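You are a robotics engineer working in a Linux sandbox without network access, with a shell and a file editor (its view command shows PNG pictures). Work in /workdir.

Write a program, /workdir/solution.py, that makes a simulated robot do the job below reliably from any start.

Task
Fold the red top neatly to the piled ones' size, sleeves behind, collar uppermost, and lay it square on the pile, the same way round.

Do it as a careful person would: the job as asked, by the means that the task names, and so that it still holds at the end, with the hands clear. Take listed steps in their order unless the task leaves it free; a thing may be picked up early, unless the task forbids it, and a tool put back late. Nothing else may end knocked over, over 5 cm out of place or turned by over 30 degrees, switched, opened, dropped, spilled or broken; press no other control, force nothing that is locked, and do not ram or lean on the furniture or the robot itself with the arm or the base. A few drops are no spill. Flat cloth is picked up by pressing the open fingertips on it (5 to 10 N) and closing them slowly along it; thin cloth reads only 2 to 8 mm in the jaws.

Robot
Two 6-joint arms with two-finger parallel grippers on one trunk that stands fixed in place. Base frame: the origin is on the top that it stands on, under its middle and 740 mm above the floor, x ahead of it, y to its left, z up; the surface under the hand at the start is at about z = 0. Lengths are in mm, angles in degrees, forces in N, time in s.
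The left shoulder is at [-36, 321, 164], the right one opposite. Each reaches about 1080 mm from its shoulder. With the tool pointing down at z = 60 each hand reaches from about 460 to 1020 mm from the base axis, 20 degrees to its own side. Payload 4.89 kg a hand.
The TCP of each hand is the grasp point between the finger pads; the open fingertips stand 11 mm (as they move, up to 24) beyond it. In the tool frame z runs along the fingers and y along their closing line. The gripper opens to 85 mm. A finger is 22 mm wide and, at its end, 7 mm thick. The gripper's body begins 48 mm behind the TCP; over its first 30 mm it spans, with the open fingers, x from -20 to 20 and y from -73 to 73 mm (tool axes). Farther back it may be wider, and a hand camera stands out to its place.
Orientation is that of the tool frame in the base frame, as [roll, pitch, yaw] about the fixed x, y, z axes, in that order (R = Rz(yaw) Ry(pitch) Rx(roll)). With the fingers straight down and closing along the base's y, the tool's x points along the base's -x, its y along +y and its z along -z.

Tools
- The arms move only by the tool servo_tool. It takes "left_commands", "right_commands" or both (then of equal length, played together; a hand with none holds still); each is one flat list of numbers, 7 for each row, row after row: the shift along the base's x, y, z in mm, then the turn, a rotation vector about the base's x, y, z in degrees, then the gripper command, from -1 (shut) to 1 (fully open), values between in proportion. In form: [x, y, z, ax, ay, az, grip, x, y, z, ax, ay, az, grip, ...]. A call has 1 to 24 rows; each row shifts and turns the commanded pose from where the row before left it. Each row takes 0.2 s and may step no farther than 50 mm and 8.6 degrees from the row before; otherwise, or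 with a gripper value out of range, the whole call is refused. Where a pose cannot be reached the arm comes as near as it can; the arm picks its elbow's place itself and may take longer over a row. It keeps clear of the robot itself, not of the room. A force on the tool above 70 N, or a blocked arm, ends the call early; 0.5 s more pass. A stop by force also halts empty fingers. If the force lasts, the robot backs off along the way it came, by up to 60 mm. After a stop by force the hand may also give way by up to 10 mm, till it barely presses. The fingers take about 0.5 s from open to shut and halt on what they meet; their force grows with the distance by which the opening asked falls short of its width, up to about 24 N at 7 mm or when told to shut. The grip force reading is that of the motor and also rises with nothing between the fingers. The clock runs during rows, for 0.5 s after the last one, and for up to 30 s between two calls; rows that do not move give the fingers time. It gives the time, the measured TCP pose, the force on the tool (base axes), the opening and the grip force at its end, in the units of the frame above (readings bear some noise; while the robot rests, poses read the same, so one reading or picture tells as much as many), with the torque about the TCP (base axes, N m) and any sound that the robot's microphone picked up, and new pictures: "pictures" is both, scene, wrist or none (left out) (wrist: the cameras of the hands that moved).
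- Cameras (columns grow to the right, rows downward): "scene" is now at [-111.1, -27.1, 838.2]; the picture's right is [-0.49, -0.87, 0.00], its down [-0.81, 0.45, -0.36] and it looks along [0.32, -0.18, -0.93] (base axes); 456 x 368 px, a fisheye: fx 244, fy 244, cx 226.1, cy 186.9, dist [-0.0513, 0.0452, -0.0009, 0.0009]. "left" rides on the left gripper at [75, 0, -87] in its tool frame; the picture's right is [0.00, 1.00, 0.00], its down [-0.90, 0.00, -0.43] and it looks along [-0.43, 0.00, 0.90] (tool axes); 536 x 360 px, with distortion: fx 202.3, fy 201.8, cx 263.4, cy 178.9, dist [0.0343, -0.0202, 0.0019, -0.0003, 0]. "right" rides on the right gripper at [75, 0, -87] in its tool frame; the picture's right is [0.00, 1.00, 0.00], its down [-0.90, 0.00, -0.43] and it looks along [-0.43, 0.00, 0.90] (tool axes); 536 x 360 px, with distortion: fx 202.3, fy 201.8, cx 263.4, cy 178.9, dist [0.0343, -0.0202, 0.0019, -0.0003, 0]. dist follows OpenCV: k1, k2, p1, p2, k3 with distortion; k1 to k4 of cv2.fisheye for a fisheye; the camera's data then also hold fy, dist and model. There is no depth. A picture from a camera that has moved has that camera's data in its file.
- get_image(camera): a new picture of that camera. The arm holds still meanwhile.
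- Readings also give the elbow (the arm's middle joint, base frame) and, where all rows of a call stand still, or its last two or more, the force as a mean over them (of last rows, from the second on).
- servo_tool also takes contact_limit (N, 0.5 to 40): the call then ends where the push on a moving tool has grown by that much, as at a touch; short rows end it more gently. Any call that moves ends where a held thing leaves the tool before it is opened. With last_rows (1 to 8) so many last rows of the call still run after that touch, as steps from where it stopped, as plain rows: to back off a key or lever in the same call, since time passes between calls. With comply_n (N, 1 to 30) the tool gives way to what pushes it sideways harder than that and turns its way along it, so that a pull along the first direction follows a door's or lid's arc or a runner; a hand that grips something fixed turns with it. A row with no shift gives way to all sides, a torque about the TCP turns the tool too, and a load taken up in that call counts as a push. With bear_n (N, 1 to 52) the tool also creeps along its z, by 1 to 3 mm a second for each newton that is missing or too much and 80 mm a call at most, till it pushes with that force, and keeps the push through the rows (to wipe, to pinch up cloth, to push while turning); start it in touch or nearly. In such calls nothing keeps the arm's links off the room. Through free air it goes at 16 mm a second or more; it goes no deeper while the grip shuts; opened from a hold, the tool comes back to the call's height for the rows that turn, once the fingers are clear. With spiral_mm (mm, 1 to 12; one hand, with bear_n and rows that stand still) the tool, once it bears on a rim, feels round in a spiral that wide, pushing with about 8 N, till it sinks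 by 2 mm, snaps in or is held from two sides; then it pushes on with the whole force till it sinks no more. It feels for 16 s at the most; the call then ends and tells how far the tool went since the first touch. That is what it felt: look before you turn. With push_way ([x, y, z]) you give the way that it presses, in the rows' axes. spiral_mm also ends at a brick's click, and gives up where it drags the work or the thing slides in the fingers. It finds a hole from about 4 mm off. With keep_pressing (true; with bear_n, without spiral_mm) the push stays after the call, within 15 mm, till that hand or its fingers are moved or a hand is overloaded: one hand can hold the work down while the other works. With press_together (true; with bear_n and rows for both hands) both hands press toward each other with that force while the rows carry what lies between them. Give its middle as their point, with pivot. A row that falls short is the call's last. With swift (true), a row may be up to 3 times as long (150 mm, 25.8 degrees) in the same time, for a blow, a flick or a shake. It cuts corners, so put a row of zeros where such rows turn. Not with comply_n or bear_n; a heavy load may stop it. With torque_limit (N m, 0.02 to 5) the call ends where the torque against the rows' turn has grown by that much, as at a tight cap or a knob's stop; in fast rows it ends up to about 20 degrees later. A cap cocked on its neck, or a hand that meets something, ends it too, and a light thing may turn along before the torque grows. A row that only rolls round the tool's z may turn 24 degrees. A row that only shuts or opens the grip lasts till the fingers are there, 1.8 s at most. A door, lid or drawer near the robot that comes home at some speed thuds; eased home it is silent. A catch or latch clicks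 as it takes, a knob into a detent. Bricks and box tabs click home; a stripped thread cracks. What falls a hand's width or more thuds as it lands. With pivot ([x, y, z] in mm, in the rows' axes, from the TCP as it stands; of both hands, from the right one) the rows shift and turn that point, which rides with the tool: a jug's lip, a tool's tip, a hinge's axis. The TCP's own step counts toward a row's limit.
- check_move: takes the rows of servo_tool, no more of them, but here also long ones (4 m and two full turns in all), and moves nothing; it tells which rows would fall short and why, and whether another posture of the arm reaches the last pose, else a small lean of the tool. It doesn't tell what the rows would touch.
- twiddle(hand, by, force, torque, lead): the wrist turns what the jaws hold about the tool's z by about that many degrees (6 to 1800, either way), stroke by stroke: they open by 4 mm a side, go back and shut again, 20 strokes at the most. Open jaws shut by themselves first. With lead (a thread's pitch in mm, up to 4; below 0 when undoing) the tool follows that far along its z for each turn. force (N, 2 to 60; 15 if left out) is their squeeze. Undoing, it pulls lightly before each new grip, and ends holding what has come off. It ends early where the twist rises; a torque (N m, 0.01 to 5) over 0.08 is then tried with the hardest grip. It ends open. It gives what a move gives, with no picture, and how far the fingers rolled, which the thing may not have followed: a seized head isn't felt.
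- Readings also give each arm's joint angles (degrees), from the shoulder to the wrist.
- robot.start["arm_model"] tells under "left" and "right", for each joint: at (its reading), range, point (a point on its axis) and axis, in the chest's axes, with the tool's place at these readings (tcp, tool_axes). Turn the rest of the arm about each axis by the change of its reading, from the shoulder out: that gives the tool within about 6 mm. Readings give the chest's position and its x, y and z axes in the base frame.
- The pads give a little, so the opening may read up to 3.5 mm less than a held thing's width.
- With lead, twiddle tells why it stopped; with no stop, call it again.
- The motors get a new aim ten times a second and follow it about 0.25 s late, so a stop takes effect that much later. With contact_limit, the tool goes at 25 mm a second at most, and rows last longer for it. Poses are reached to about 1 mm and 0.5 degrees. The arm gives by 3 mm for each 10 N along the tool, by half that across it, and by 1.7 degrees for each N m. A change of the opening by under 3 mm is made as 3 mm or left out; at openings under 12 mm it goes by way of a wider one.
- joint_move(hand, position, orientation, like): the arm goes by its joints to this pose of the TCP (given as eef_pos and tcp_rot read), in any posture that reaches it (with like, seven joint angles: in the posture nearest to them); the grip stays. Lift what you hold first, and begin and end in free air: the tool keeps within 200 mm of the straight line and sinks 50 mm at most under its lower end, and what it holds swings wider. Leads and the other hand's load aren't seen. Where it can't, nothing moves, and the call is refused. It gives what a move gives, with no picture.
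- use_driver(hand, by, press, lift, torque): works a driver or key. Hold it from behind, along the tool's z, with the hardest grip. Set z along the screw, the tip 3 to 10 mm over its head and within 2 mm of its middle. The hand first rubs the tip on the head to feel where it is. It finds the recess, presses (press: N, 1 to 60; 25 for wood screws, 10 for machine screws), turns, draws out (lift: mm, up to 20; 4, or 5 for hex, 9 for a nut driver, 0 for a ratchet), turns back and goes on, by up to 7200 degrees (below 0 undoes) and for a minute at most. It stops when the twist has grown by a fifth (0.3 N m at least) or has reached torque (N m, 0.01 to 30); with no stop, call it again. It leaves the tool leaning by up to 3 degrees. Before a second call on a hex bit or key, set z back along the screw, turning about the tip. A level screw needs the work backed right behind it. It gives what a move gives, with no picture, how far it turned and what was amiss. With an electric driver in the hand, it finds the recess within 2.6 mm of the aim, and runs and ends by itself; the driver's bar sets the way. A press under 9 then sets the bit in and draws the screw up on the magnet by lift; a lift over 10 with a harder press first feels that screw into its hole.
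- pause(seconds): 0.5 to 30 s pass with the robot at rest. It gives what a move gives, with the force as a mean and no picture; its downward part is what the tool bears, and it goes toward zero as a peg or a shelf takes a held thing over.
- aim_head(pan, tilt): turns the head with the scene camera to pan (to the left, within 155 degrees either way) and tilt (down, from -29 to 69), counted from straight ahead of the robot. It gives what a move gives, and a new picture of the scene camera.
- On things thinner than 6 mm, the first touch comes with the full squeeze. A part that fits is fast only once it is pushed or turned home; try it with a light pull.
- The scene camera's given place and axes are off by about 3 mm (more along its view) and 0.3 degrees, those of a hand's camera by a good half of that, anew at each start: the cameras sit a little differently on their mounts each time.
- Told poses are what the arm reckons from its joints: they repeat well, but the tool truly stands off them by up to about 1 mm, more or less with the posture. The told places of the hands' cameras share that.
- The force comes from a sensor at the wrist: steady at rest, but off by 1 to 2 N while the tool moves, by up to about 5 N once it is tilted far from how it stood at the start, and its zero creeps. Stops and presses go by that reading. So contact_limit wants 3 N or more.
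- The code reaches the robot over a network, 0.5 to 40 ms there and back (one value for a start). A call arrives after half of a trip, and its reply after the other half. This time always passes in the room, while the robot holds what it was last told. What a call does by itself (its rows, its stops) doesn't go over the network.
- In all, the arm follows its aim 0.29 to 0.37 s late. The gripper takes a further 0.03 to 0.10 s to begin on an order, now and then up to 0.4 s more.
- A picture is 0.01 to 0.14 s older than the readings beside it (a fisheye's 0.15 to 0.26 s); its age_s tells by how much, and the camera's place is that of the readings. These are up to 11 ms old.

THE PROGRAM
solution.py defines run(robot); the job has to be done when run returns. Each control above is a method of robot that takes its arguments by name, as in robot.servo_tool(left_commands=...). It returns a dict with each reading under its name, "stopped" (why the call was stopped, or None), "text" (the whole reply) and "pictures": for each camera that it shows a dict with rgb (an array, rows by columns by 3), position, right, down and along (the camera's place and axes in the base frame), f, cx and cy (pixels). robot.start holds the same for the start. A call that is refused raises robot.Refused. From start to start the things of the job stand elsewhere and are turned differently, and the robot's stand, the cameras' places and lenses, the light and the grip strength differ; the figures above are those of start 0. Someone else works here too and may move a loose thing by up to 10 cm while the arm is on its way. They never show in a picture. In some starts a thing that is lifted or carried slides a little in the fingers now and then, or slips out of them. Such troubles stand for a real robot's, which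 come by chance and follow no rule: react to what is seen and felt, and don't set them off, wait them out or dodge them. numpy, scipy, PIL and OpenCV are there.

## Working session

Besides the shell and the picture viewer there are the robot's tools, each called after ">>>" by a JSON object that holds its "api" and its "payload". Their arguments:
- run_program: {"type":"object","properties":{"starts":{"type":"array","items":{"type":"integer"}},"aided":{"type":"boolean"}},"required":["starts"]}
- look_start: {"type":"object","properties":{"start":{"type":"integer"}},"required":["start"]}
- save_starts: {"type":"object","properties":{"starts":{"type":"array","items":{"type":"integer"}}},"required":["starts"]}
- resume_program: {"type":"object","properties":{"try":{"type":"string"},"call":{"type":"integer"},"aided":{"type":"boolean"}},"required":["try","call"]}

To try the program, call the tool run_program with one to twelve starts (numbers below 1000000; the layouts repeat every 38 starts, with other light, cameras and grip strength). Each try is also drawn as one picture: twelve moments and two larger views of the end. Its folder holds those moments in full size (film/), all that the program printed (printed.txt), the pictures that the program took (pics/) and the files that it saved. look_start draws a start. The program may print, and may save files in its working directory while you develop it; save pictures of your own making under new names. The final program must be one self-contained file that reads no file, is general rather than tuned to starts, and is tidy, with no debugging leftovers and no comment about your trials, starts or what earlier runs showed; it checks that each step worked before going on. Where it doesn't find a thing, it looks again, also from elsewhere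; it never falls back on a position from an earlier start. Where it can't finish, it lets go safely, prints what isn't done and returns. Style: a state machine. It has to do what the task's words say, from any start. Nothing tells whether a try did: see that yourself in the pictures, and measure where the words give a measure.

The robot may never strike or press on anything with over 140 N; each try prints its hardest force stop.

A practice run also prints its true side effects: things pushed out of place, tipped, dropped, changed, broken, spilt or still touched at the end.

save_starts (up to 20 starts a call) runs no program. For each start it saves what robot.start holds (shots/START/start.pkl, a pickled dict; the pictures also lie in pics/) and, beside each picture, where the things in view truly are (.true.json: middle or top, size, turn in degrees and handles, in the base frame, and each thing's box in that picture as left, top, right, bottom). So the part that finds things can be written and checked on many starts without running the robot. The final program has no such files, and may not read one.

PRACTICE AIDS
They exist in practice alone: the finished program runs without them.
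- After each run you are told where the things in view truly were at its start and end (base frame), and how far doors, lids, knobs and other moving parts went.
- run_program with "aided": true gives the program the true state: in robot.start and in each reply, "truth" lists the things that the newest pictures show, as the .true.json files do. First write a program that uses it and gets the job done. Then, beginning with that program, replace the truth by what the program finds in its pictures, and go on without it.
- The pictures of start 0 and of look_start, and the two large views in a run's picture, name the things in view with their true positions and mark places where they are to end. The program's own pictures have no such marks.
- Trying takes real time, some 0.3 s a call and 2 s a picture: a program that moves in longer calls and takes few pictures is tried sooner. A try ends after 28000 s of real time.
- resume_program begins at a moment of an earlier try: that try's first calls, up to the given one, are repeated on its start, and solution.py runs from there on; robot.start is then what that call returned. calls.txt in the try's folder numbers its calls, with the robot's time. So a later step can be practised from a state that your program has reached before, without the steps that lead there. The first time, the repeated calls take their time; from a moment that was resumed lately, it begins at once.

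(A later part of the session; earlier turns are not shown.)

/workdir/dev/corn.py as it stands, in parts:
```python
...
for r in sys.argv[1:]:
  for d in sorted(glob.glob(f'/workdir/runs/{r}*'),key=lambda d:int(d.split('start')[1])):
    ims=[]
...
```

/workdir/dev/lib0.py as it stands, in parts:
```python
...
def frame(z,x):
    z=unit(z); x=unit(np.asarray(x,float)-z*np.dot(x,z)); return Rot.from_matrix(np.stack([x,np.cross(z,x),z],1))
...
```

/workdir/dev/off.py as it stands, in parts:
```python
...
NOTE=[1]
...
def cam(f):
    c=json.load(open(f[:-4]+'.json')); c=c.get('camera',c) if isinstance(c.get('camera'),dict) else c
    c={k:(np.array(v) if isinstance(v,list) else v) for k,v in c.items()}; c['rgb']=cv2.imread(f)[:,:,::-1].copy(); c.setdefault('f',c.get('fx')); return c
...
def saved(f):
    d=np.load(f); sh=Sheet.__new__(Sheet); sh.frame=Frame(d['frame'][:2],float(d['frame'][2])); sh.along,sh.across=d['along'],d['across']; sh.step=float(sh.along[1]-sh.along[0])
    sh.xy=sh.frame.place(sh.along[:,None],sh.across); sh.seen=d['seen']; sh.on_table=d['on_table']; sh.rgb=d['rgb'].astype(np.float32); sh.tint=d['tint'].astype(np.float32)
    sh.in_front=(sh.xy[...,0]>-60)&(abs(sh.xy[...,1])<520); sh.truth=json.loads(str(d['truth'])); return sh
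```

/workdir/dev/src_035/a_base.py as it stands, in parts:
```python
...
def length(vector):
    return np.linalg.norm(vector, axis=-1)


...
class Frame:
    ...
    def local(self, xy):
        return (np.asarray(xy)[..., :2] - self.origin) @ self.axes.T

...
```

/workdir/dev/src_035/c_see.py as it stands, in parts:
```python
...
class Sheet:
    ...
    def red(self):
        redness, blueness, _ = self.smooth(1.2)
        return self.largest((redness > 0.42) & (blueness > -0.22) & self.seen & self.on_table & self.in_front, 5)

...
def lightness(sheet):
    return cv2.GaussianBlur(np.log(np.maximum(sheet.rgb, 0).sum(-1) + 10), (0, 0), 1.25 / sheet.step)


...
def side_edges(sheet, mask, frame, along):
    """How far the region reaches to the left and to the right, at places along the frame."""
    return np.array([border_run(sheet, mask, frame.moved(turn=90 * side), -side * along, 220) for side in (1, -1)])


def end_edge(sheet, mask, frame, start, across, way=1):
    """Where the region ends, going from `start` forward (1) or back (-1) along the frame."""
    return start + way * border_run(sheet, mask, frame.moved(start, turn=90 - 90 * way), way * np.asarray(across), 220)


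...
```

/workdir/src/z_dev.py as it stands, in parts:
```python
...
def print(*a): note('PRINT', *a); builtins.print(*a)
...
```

View /workdir/dev/v.png

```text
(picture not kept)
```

```bash
cd /workdir; for s in 58 53; do echo == $s; awk '/STATE take_hem/{p++} p==1{print} /^flat/{if(p==1) exit}' runs/036_start$s/log.txt | tr -s ' ' | cut -c1-230; done; grep -n "" runs/036_start58/calls.txt | sed -n 30,45p | cut -c1-200
```

```text
== 58
STATE take_hem
#35 servo5 t=84.9 r=630 [449. 471. 348.] w60.4 f[-0. 1. -0.] [340. 20. 313.] w85.2 f[-1. -0. 0.]
 T [ 175. -167. 13.] [111. 170. 13.] [253. 172. 1.] [ 244. -143. 1.] neck [292. 17. 2.] 0.5
hem [391. 19.] 180 273 0.5
 pile shift [-6. 0.]
 plans [('left+right', 14, 16)]
#36 servo6 t=87.8 r=633 [382. 135. 49.] w42.4 f[-0. 0. -0.] [380. -97. 49.] w42.0 f[0. 0. 0.]
 T [ 175. -167. 13.] [111. 170. 13.] [253. 172. 1.] [ 244. -143. 1.] neck [292. 17. 2.] 0.5
#37 servo4 t=90.0 r=645 [382. 134. 26.] w2.8 f[-1. 0. 5.] [380. -96. 26.] w2.4 f[-1. 0. 6.]
 T [ 179. -165. 12.] [111. 170. 13.] [258. 172. 1.] [ 250. -141. 1.] neck [307. 18. 2.] 0.5
#38 servo24 t=95.5 r=684 [494. 22. 396.] w2.4 f[-0. -0. -1.] [ 321. -150. 398.] w2.4 f[ 0. 0. -2.]
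 T [ 376. -225. 2.] [585. -24. 3.] [542. 6. 37.] [ 333. -181. 38.] neck [430. -91. 2.] 0.2
#39 servo15 t=99.3 r=710 [213. 305. 33.] w2.4 f[-1. 0. -0.] [ 41. 130. 35.] w2.4 f[-1. 0. -2.]
 T [ 359. -197. 4.] [554. 36. 2.] [468. 116. 13.] [ 253. -121. 17.] neck [401. -33. 5.] 0.8
#40 servo6 t=101.2 r=722 [195. 317. 140.] w60.8 f[-2. 1. -1.] [ 25. 144. 144.] w60.4 f[-1. 1. -2.]
 T [ 359. -197. 4.] [554. 36. 2.] [467. 116. 13.] [ 254. -122. 15.] neck [401. -34. 4.] 0.8
STATE read_face
#41 servo4 t=104.0 r=730 [449. 470. 349.] w60.4 f[-0. 0. -1.] [252. 88. 374.] w85.2 f[-1. -0. 0.]
 T [ 359. -197. 4.] [554. 36. 2.] [467. 117. 13.] [ 254. -122. 15.] neck [401. -34. 4.] 0.8
flat [412. 10.] 4.0 length 406.0 width 313.0
== 53
STATE take_hem
#29 servo5 t=67.9 r=589 [450. 470. 348.] w60.0 f[ 0. -0. 0.] [300. -21. 314.] w85.2 f[-1. 0. -0.]
 T [ 124. -217. 20.] [134. 161. 20.] [212. 128. 1.] [ 206. -180. 1.] neck [249. -23. 2.] 0.5
hem [354. -29.] 177 270 0.8
 pile shift [-4. 0.]
 plans [('left+right', 17, 9)]
#30 servo7 t=70.9 r=593 [349. 85. 49.] w42.0 f[ 0. -0. 0.] [ 338. -144. 49.] w42.4 f[-0. 0. 0.]
 T [ 124. -217. 20.] [134. 161. 20.] [212. 128. 1.] [ 206. -180. 1.] neck [249. -23. 2.] 0.5
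#31 servo4 t=73.0 r=605 [349. 84. 26.] w3.2 f[-1. 0. 6.] [ 339. -142. 26.] w2.4 f[ 1. -0. 4.]
 T [ 125. -216. 20.] [136. 161. 18.] [213. 128. 1.] [ 210. -179. 1.] neck [261. -21. 2.] 0.5
#32 servo24 t=78.4 r=645 [480. -47. 393.] w3.2 f[-0. -1. -1.] [ 293. -194. 397.] w2.4 f[ 2. 1. -0.]
 T [ 343. -315. 2.] [ 568. -115. 2.] [530. -60. 43.] [ 283. -205. 40.] neck [ 400. -141. 2.] 0.2
#33 servo15 t=82.1 r=670 [237. 271. 34.] w3.2 f[ 1. -1. 1.] [ 47. 123. 36.] w2.4 f[1. 1. 1.]
 T [ 285. -262. 2.] [540. -34. 3.] [468. 54. 19.] [ 227. -130. 15.] neck [374. -83. 2.] 0.8
#34 servo6 t=84.1 r=681 [223. 286. 135.] w60.8 f[ 1. -1. 0.] [ 36. 134. 146.] w60.4 f[-0. 0. -1.]
 T [ 285. -262. 2.] [540. -34. 3.] [468. 53. 18.] [ 227. -130. 15.] neck [374. -83. 2.] 0.8
STATE read_face
#35 servo4 t=86.1 r=689 [450. 470. 349.] w60.4 f[ 0. -0. -0.] [251. 48. 374.] w85.2 f[-1. 1. -0.]
 T [ 285. -262. 2.] [540. -34. 3.] [468. 53. 18.] [ 227. -130. 15.] neck [374. -83. 2.] 0.8
flat [398. 17.] 3.6 length 399.0 width 318.0
30:30 76.1 s servo_tool
31:31 77.0 s servo_tool
32:32 77.0 s get_image
33:33 81.4 s servo_tool
34:34 83.0 s servo_tool
35:35 84.9 s servo_tool
36:36 87.8 s servo_tool
37:37 90.0 s servo_tool
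38:38 95.5 s servo_tool
39:39 99.3 s servo_tool
40:40 101.2 s servo_tool
41:41 104.0 s servo_tool
42:42 107.0 s servo_tool
43:43 108.4 s servo_tool
44:44 112.2 s servo_tool
45:45 114.4 s servo_tool
```

```bash
cd /workdir; ls runs/036_start58/film runs/036_start53/film runs/035_start44/film | tr '\n' ' '; python3 - <<'EOF'
import cv2,glob,numpy as np,re
ims=[]
for r in ('035','036'):
    for f in sorted(glob.glob(f'/workdir/runs/{r}_*/s*_hem.png')):
        im=cv2.imread(f); h,w=im.shape[:2]; im=im[60:200,60:280]; im=cv2.resize(im,None,fx=1.35,fy=1.35,interpolation=cv2.INTER_CUBIC)
        cv2.putText(im,f[14:-8].replace('_start','/'),(2,12),0,.45,(0,255,255),1,cv2.LINE_AA); ims.append(im)
while len(ims)%5: ims.append(ims[0]*0)
cv2.imwrite('/workdir/dev/v.png',np.vstack([np.hstack(ims[i:i+5]) for i in range(0,len(ims),5)]))
EOF
```

```text
runs/035_start44/film: 00_0s.png 01_91s.png 02_140s.png 03_239s.png 04_296s.png 05_352s.png 06_386s.png 07_399s.png 08_429s.png 09_459s.png 10_493s.png 11_521s.png  runs/036_start53/film: 00_0s.png 01_44s.png 02_73s.png 03_102s.png 04_132s.png 05_159s.png 06_189s.png 07_244s.png 08_265s.png 09_293s.png 10_320s.png 11_332s.png  runs/036_start58/film: 00_0s.png 01_43s.png 02_83s.png 03_119s.png 04_153s.png 05_194s.png 06_250s.png 07_267s.png 08_278s.png 09_304s.png 10_309s.png 11_330s.png 
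```

View /workdir/dev/v.png

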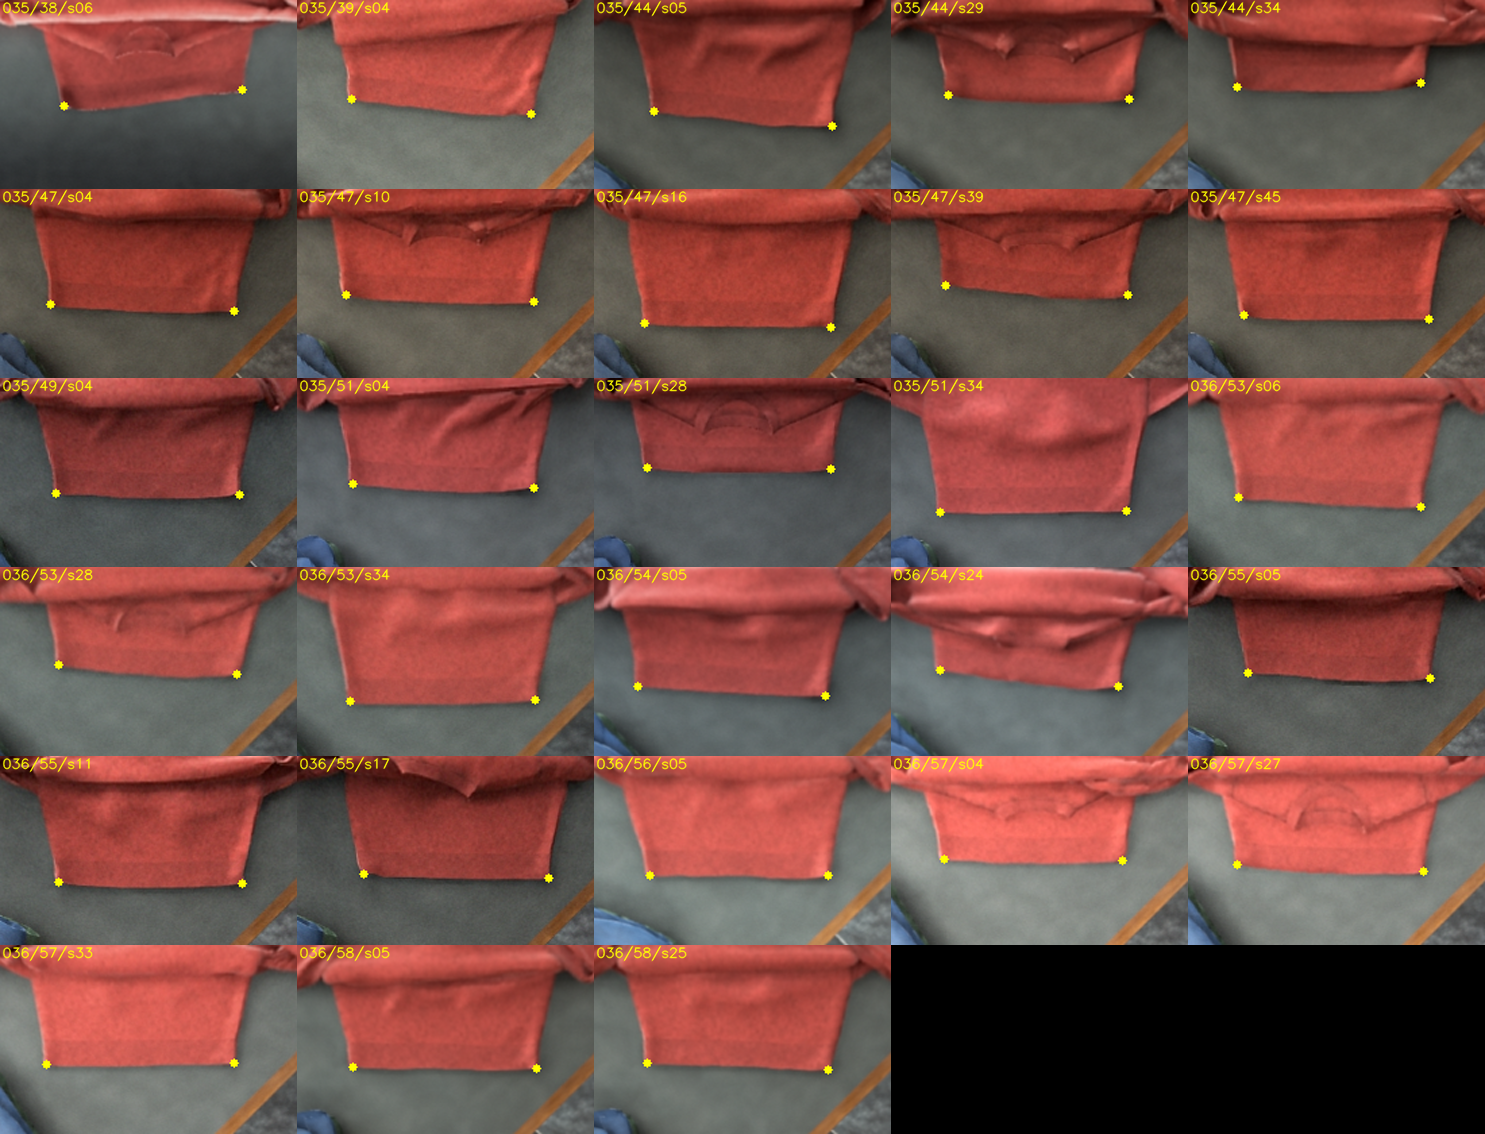

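```bash
cd /workdir; cat > dev/shear.py <<'EOF'
import sys,glob,re; sys.path.insert(0,'/workdir/dev')
from off import *
NOTE[0]=0
for r in sys.argv[1:]:
  for d in sorted(glob.glob(f'/workdir/runs/{r}*'),key=lambda d:int(d.split('start')[1])):
    for f in sorted(glob.glob(d+'/s*_flat.npz')):
        sh=saved(f)
        if sh.along[0]>0 or sh.along[-1]<500: continue
        m=sh.red(); lane=sh.frame
        l,r_=side_edges(sh,m,lane,np.arange(30,211,10.0)); mid=(l-r_)/2; w=l+r_
        ac=np.arange(-90,91,10.0)+mid[0]; hem=end_edge(sh,m,lane,135,ac,-1); sl=np.polyfit(ac,hem,1)[0]
        slant=(np.median(mid[-5:])-np.median(mid[:4]))
        print(f[14:-9].replace('_start','/'),'mid',mid[::3],'w',w[::6],'slant %.0f'%slant,'hem %.0f slope %.0f'%(np.median(hem),145*sl),'shear %.0f'%(slant+145*sl))
EOF
python3 dev/shear.py 035 036; grep -hE "^   (face|depth)|^neck" runs/03[2-6]_*/log.txt | awk '/depth/{d=$2;f="-"} /face/{f=$2} /^neck/{print $NF, d, f}' | sort -k1,1n -k3,3n | awk '{printf "%s:%s/%s  ", $1,$2,$3}'
```

```text
035/38/s07 mid [ 3.  3.  2.  1.  1.  0. -1.] w [288. 310. 320. 316.] slant -3 hem 7 slope 2 shear -1
035/39/s05 mid [ 5.  6.  8.  9.  9. 11. 13.] w [296. 318. 324. 320.] slant 6 hem -17 slope -10 shear -4
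035/44/s06 mid [-24. -21. -16. -13. -12. -10.  -1.] w [266. 290. 302. 296.] slant 15 hem 1 slope -10 shear 5
035/44/s30 mid [ -3.  -5.  -8. -10. -10. -12. -12.] w [284. 302. 306. 298.] slant -7 hem -9 slope 5 shear -2
035/44/s35 mid [-21. -15. -12.  -8.  -6.  -2.   6.] w [284. 302. 314. 310.] slant 16 hem -7 slope -15 shear 1
035/47/s05 mid [-40. -19. -14.  20.  16.  14.  12.] w [106. 222. 322. 322.] slant 38 hem 25 slope -23 shear 15
035/47/s11 mid [-10. -14. -17. -18. -19. -20. -22.] w [290. 308. 320. 306.] slant -9 hem 1 slope 9 shear 0
035/47/s17 mid [ 8. 10. 11. 10. 10. 12. 11.] w [278. 300. 314. 304.] slant 2 hem -11 slope -5 shear -3
035/47/s40 mid [-1.  1.  1.  2.  1.  2.  2.] w [284. 308. 312. 306.] slant 0 hem -11 slope -4 shear -4
035/47/s46 mid [-6. -5. -4. -2. -1. -1. -1.] w [286. 306. 320. 316.] slant 4 hem -1 slope -5 shear -1
035/49/s05 mid [ 9. 10. 12. 13. 12. 12. 13.] w [284. 306. 318. 316.] slant 4 hem -9 slope -9 shear -6
035/51/s05 mid [-2.  3.  3.  3.  6.  8.  9.] w [286. 308. 314. 312.] slant 8 hem -21 slope -9 shear -1
035/51/s29 mid [-9. -7. -7. -7. -7. -5. -4.] w [288. 312. 320. 310.] slant 4 hem -15 slope -4 shear 1
035/51/s35 mid [ 4.  6.  8.  7.  8. 10. 12.] w [294. 314. 318. 318.] slant 6 hem -23 slope -5 shear 1
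036/53/s07 mid [-3. -4. -2. -1.  0.  4.  7.] w [296. 314. 318. 320.] slant 8 hem 1 slope 11 shear 19
036/53/s29 mid [ 1. -2.  0. -1.  1.  1.  0.] w [288. 310. 316. 310.] slant 2 hem -18 slope -5 shear -3
036/53/s35 mid [4. 4. 3. 3. 5. 7. 8.] w [290. 312. 320. 318.] slant 3 hem -13 slope 1 shear 4
036/54/s06 mid [ 4.  7.  8.  9. 10. 12. 12.] w [290. 310. 322. 314.] slant 6 hem -15 slope -3 shear 3
036/54/s25 mid [5. 7. 7. 7. 7. 9. 9.] w [288. 308. 320. 312.] slant 4 hem -13 slope -9 shear -5
036/55/s06 mid [0. 1. 3. 3. 3. 4. 6.] w [282. 304. 316. 310.] slant 3 hem 15 slope -7 shear -4
036/55/s12 mid [-10. -10.  -7.  -4.  -4.  -4.  -3.] w [274. 304. 310. 308.] slant 6 hem -9 slope -4 shear 2
036/55/s18 mid [-2.  1.  2.  4.  4.  7.  9.] w [290. 306. 314. 308.] slant 8 hem -11 slope -12 shear -3
036/56/s06 mid [5. 6. 7. 8. 8. 8. 7.] w [284. 300. 318. 316.] slant 3 hem 9 slope 1 shear 4
036/57/s05 mid [ 0. -1. -3. -3. -2. -1. -2.] w [290. 308. 318. 306.] slant -0 hem -15 slope 7 shear 6
036/57/s28 mid [-12. -12. -10. -11. -10. -10.  -9.] w [278. 302. 302. 284.] slant 2 hem -1 slope 12 shear 14
036/58/s06 mid [-24. -18. -14. -11.  -9.  -5.  -1.] w [274. 294. 316. 324.] slant 18 hem 7 slope -17 shear 1
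036/58/s26 mid [4. 6. 7. 5. 4. 6. 8.] w [286. 312. 322. 322.] slant 1 hem -5 slope -6 shear -5
-1.0:25.2/  -1.0:25.6/  -1.0:29.0/  -1.0:33.2/  -1.0:35.9/  -1.0:51.7/  -1.0:7.0/27.2  -1.0:4.5/36.4  -1.0:2.5/38.4  -1.0:5.5/38.6  -1.0:1.0/39.6  -1.0:13.0/44.7  -1.0:4.0/45.1  -1.0:4.5/45.6  -1.0:7.5/45.9  -1.0:0.5/53.0  -1.0:2.5/58.8  -1.0:5.0/58.8  -1.0:10.5/59.7  -1.0:4.5/60.3  -1.0:2.0/60.7  -1.0:5.0/89.0  -1.0:6.5/102.7  0:6.0/27.8  0:-3.0/30.8  0:2.5/49.5  0:6.0/50.3  0:-1.0/50.5  0:7.5/58.0  0:6.5/78.9  0:13.0/80.8  0:5.0/101.2  0:18.0/172.9  0:9.5/183.8  0:12.0/185.8  0:13.0/186.3  1.0:94.6/  1.0:14.0/151.8  1.0:13.0/155.1  1.0:12.5/173.8  1.0:12.5/174.7  1.0:11.0/181.5  4.]:/  10.]:/  13.]:/  15.]:/  15.]:/  24.]:/  26.]:/  
```

```bash
cd /workdir; cat > dev/wr.py <<'EOF'
import sys,glob,re; sys.path.insert(0,'/workdir/dev')
from off import *
NOTE[0]=0; out=[]
for r in sys.argv[1:]:
  for d in sorted(glob.glob(f'/workdir/runs/{r}*'),key=lambda d:int(d.split('start')[1])):
    for f in sorted(glob.glob(d+'/s*_flat.npz')):
        sh=saved(f)
        if sh.along[0]>0 or sh.along[-1]<500: continue
        L=lightness(sh); g=lambda s: cv2.GaussianBlur(L,(0,0),s/sh.step)
        loc=sh.frame.local(sh.xy); reg=(abs(loc[...,0]-170)<90)&(abs(loc[...,1])<100)&sh.seen
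        e=abs(g(2.5)-g(9))[reg]; v=1000*np.percentile(e,96)
        im=np.clip(sh.rgb,0,255).astype(np.uint8)[::-1,::-1,::-1][60:300,70:260].copy(); im=cv2.resize(im,(150,190),interpolation=cv2.INTER_AREA)
        cv2.putText(im,f[15:-9].replace('_start','/')+' %.0f'%v,(2,12),0,.42,(0,255,255),1,cv2.LINE_AA); out.append((v,im))
ims=[i for _,i in sorted(out,key=lambda o:o[0])]
while len(ims)%10: ims.append(ims[0]*0)
cv2.imwrite('/workdir/dev/v.png',np.vstack([np.hstack(ims[i:i+10]) for i in range(0,len(ims),10)]))
EOF
python3 dev/wr.py 034 035 036
```

```text
(no output)
```

View /workdir/dev/v.png

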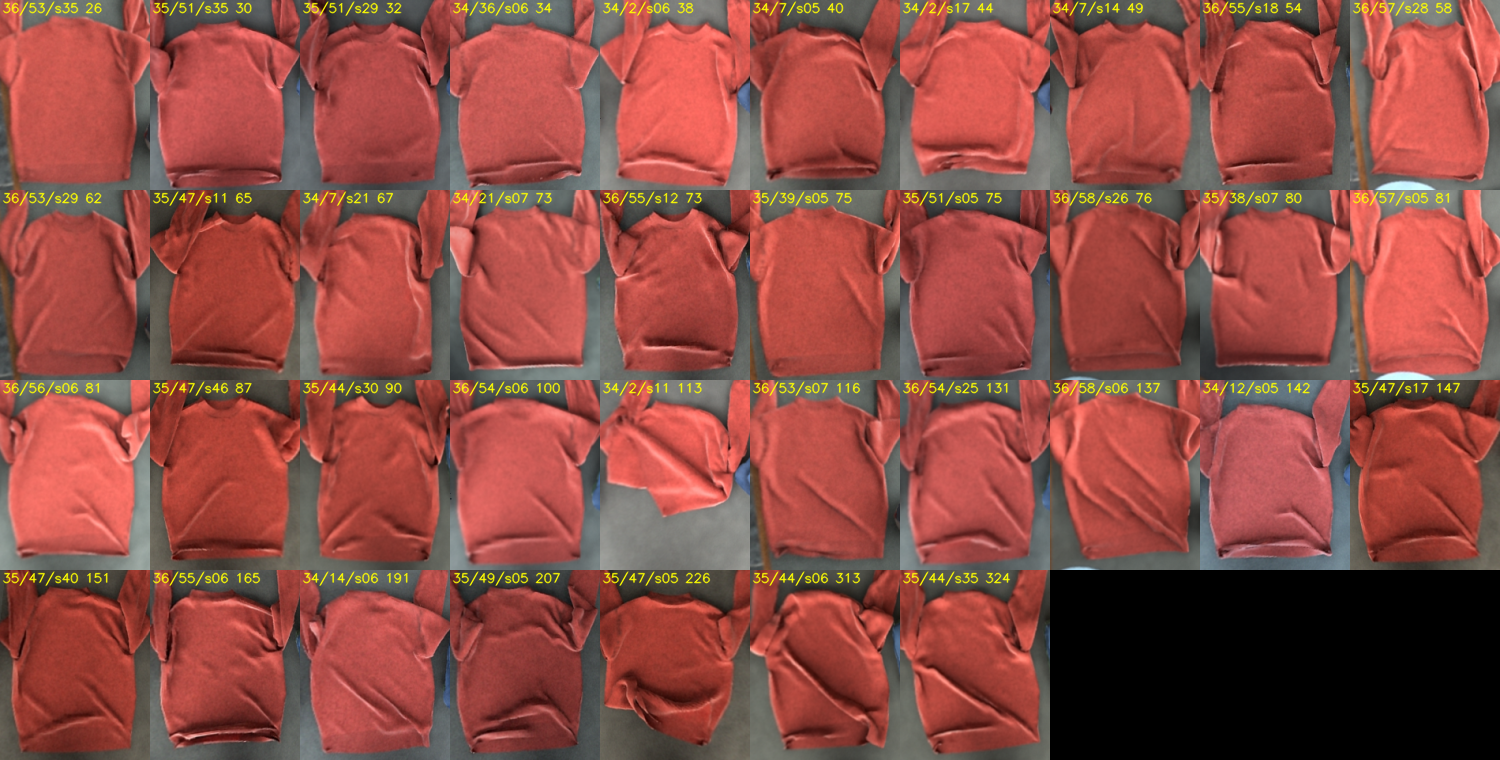

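```bash
cd /workdir; awk '/STATE fold_corner/{p++} p==2{print} /^corner/{if(p==2) exit}' runs/035_start49/log.txt | tr -s ' ' | cut -c1-200; awk '/STATE fold_corner/{p++} p==1{print} /^corner/{if(p==1) exit}' runs/036_start57/log.txt | tr -s ' ' | cut -c1-200; grep -h ASTRAY -B3 -A3 runs/036_start57/log.txt | tr -s ' ' | cut -c1-220; ls runs/035_start49/pics/*_right.png | tail -9 | tr '\n' ' '; ls runs/036_start57/pics/*_right.png | head -16 | tr '\n' ' '
```

```text
STATE fold_corner
#71 servo7 t=169.2 r=1449 [450. 469. 352.] w50.4 f[ 0. -1. -0.] [ 268. -292. 228.] w85.1 f[-1. 2. -2.]
corner 1 [-6. 7.] 17.0 hem -9.0
STATE fold_corner
#53 servo6 t=122.8 r=762 [449. 469. 348.] w60.0 f[-0. 0. -0.] [162. 122. 243.] w85.2 f[-1. 0. -0.]
 T [202. 249. 12.] [576. 16. 4.] [431. 109. 1.] [273. -22. 22.] neck [360. -37. 7.] 0.6
corner -1 [ 2. 134.] 139.0 hem 13.0
 T [ 318. -186. 8.] [576. 16. 4.] [431. 109. 1.] [193. -82. 1.] neck [361. -37. 7.] 0.7
#39 servo9 t=92.3 r=627 [227. 364. 93.] w38.8 f[-0. 0. -1.] [ 22. 202. 93.] w38.8 f[ 0. 1. -2.] right hand out of reach, approached as far as the arm can: row 6 (row 6: the arm would meet the robot's body; short by 4.0 m
 T [ 318. -185. 7.] [576. 16. 4.] [431. 109. 1.] [193. -82. 1.] neck [361. -37. 6.] 0.8
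ASTRAY left 42 [219. 348. 109.] [60. 26.]
ASTRAY right 46 [ 29. 202. 109.] [-30. 0.]
 plan 304 -9 -8.5 shoulder/body left 1 9 [214. 358. 115.] [45. 13.] [ -22. -14. 133. 73. 86. -162.]
#40 servo8 t=94.8 r=630 [450. 470. 349.] w60.0 f[-0. 0. -0.] [ 22. 202. 93.] w38.8 f[ 0. 1. -2.]
 T [ 318. -185. 7.] [576. 16. 4.] [431. 109. 1.] [193. -82. 1.] neck [361. -37. 6.] 0.8
runs/035_start49/pics/060_right.png runs/035_start49/pics/062_right.png runs/035_start49/pics/067_right.png runs/035_start49/pics/072_right.png runs/035_start49/pics/082_right.png runs/035_start49/pics/083_right.png runs/035_start49/pics/094_right.png runs/035_start49/pics/095_right.png runs/035_start49/pics/101_right.png runs/036_start57/pics/000_right.png runs/036_start57/pics/006_right.png runs/036_start57/pics/010_right.png runs/036_start57/pics/040_right.png runs/036_start57/pics/051_right.png runs/036_start57/pics/052_right.png runs/036_start57/pics/053_right.png runs/036_start57/pics/062_right.png runs/036_start57/pics/068_right.png runs/036_start57/pics/072_right.png runs/036_start57/pics/074_right.png runs/036_start57/pics/076_right.png runs/036_start57/pics/078_right.png runs/036_start57/pics/082_right.png runs/036_start57/pics/088_right.png runs/036_start57/pics/099_right.png 
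```

```bash
cd /workdir; python3 - <<'EOF'
import cv2,numpy as np
a=[cv2.imread(f) for f in ('runs/035_start49/pics/072_right.png','runs/036_start57/pics/053_right.png')]
b=[cv2.imread('runs/036_start57/pics/053_scene.png')[:360]]
cv2.imwrite('dev/v.png',np.hstack(a+b))
EOF
```

```text
(no output)
```

View /workdir/dev/v.png

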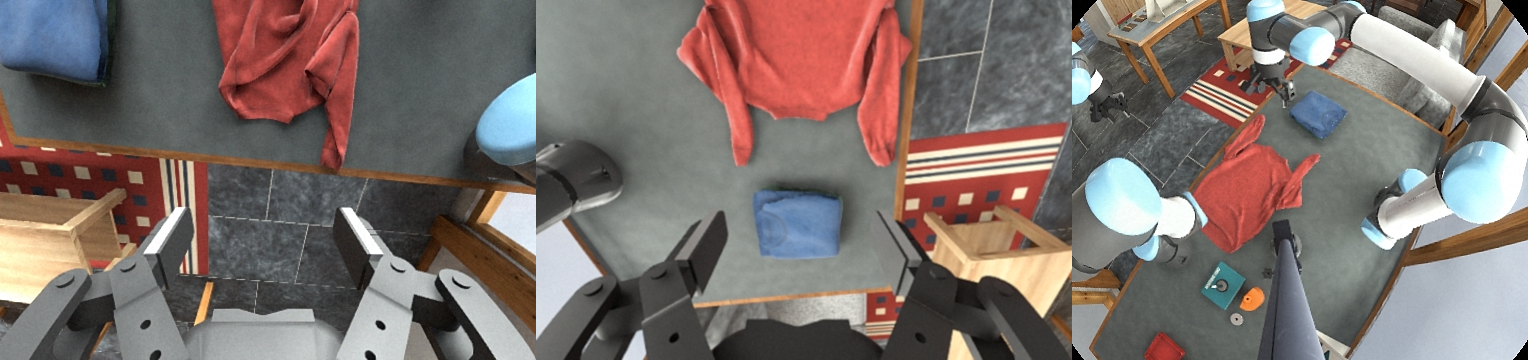

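```bash
cd /workdir; python3 - <<'EOF'
import sys; sys.path.insert(0,'dev')
from off import *
ims=[]
for d,p in (('035_start49',(268,-292,228)),('036_start57',(162,122,243))):
    f=min(glob.glob(f'runs/{d}/pics/*_right.png'),key=lambda f:length(cam(f)['position']-np.add(p,[0,0,87])))
    fs=sorted(glob.glob(f'runs/{d}/pics/*_right.png'),key=lambda f:abs(length(cam(f)['position']-p)-115))[:2]
    print(fs,[cam(f)['position'] for f in fs])
    ims.append(np.hstack([cv2.imread(f) for f in fs]))
cv2.imwrite('dev/v.png',np.vstack(ims))
EOF
```

```text
['runs/035_start49/pics/082_right.png', 'runs/035_start49/pics/067_right.png'] [array([ 235., -390.,  278.]), array([ 285., -183.,  346.])]
['runs/036_start57/pics/062_right.png', 'runs/036_start57/pics/088_right.png'] [array([110., 151., 342.]), array([245.,  83., 361.])]
```

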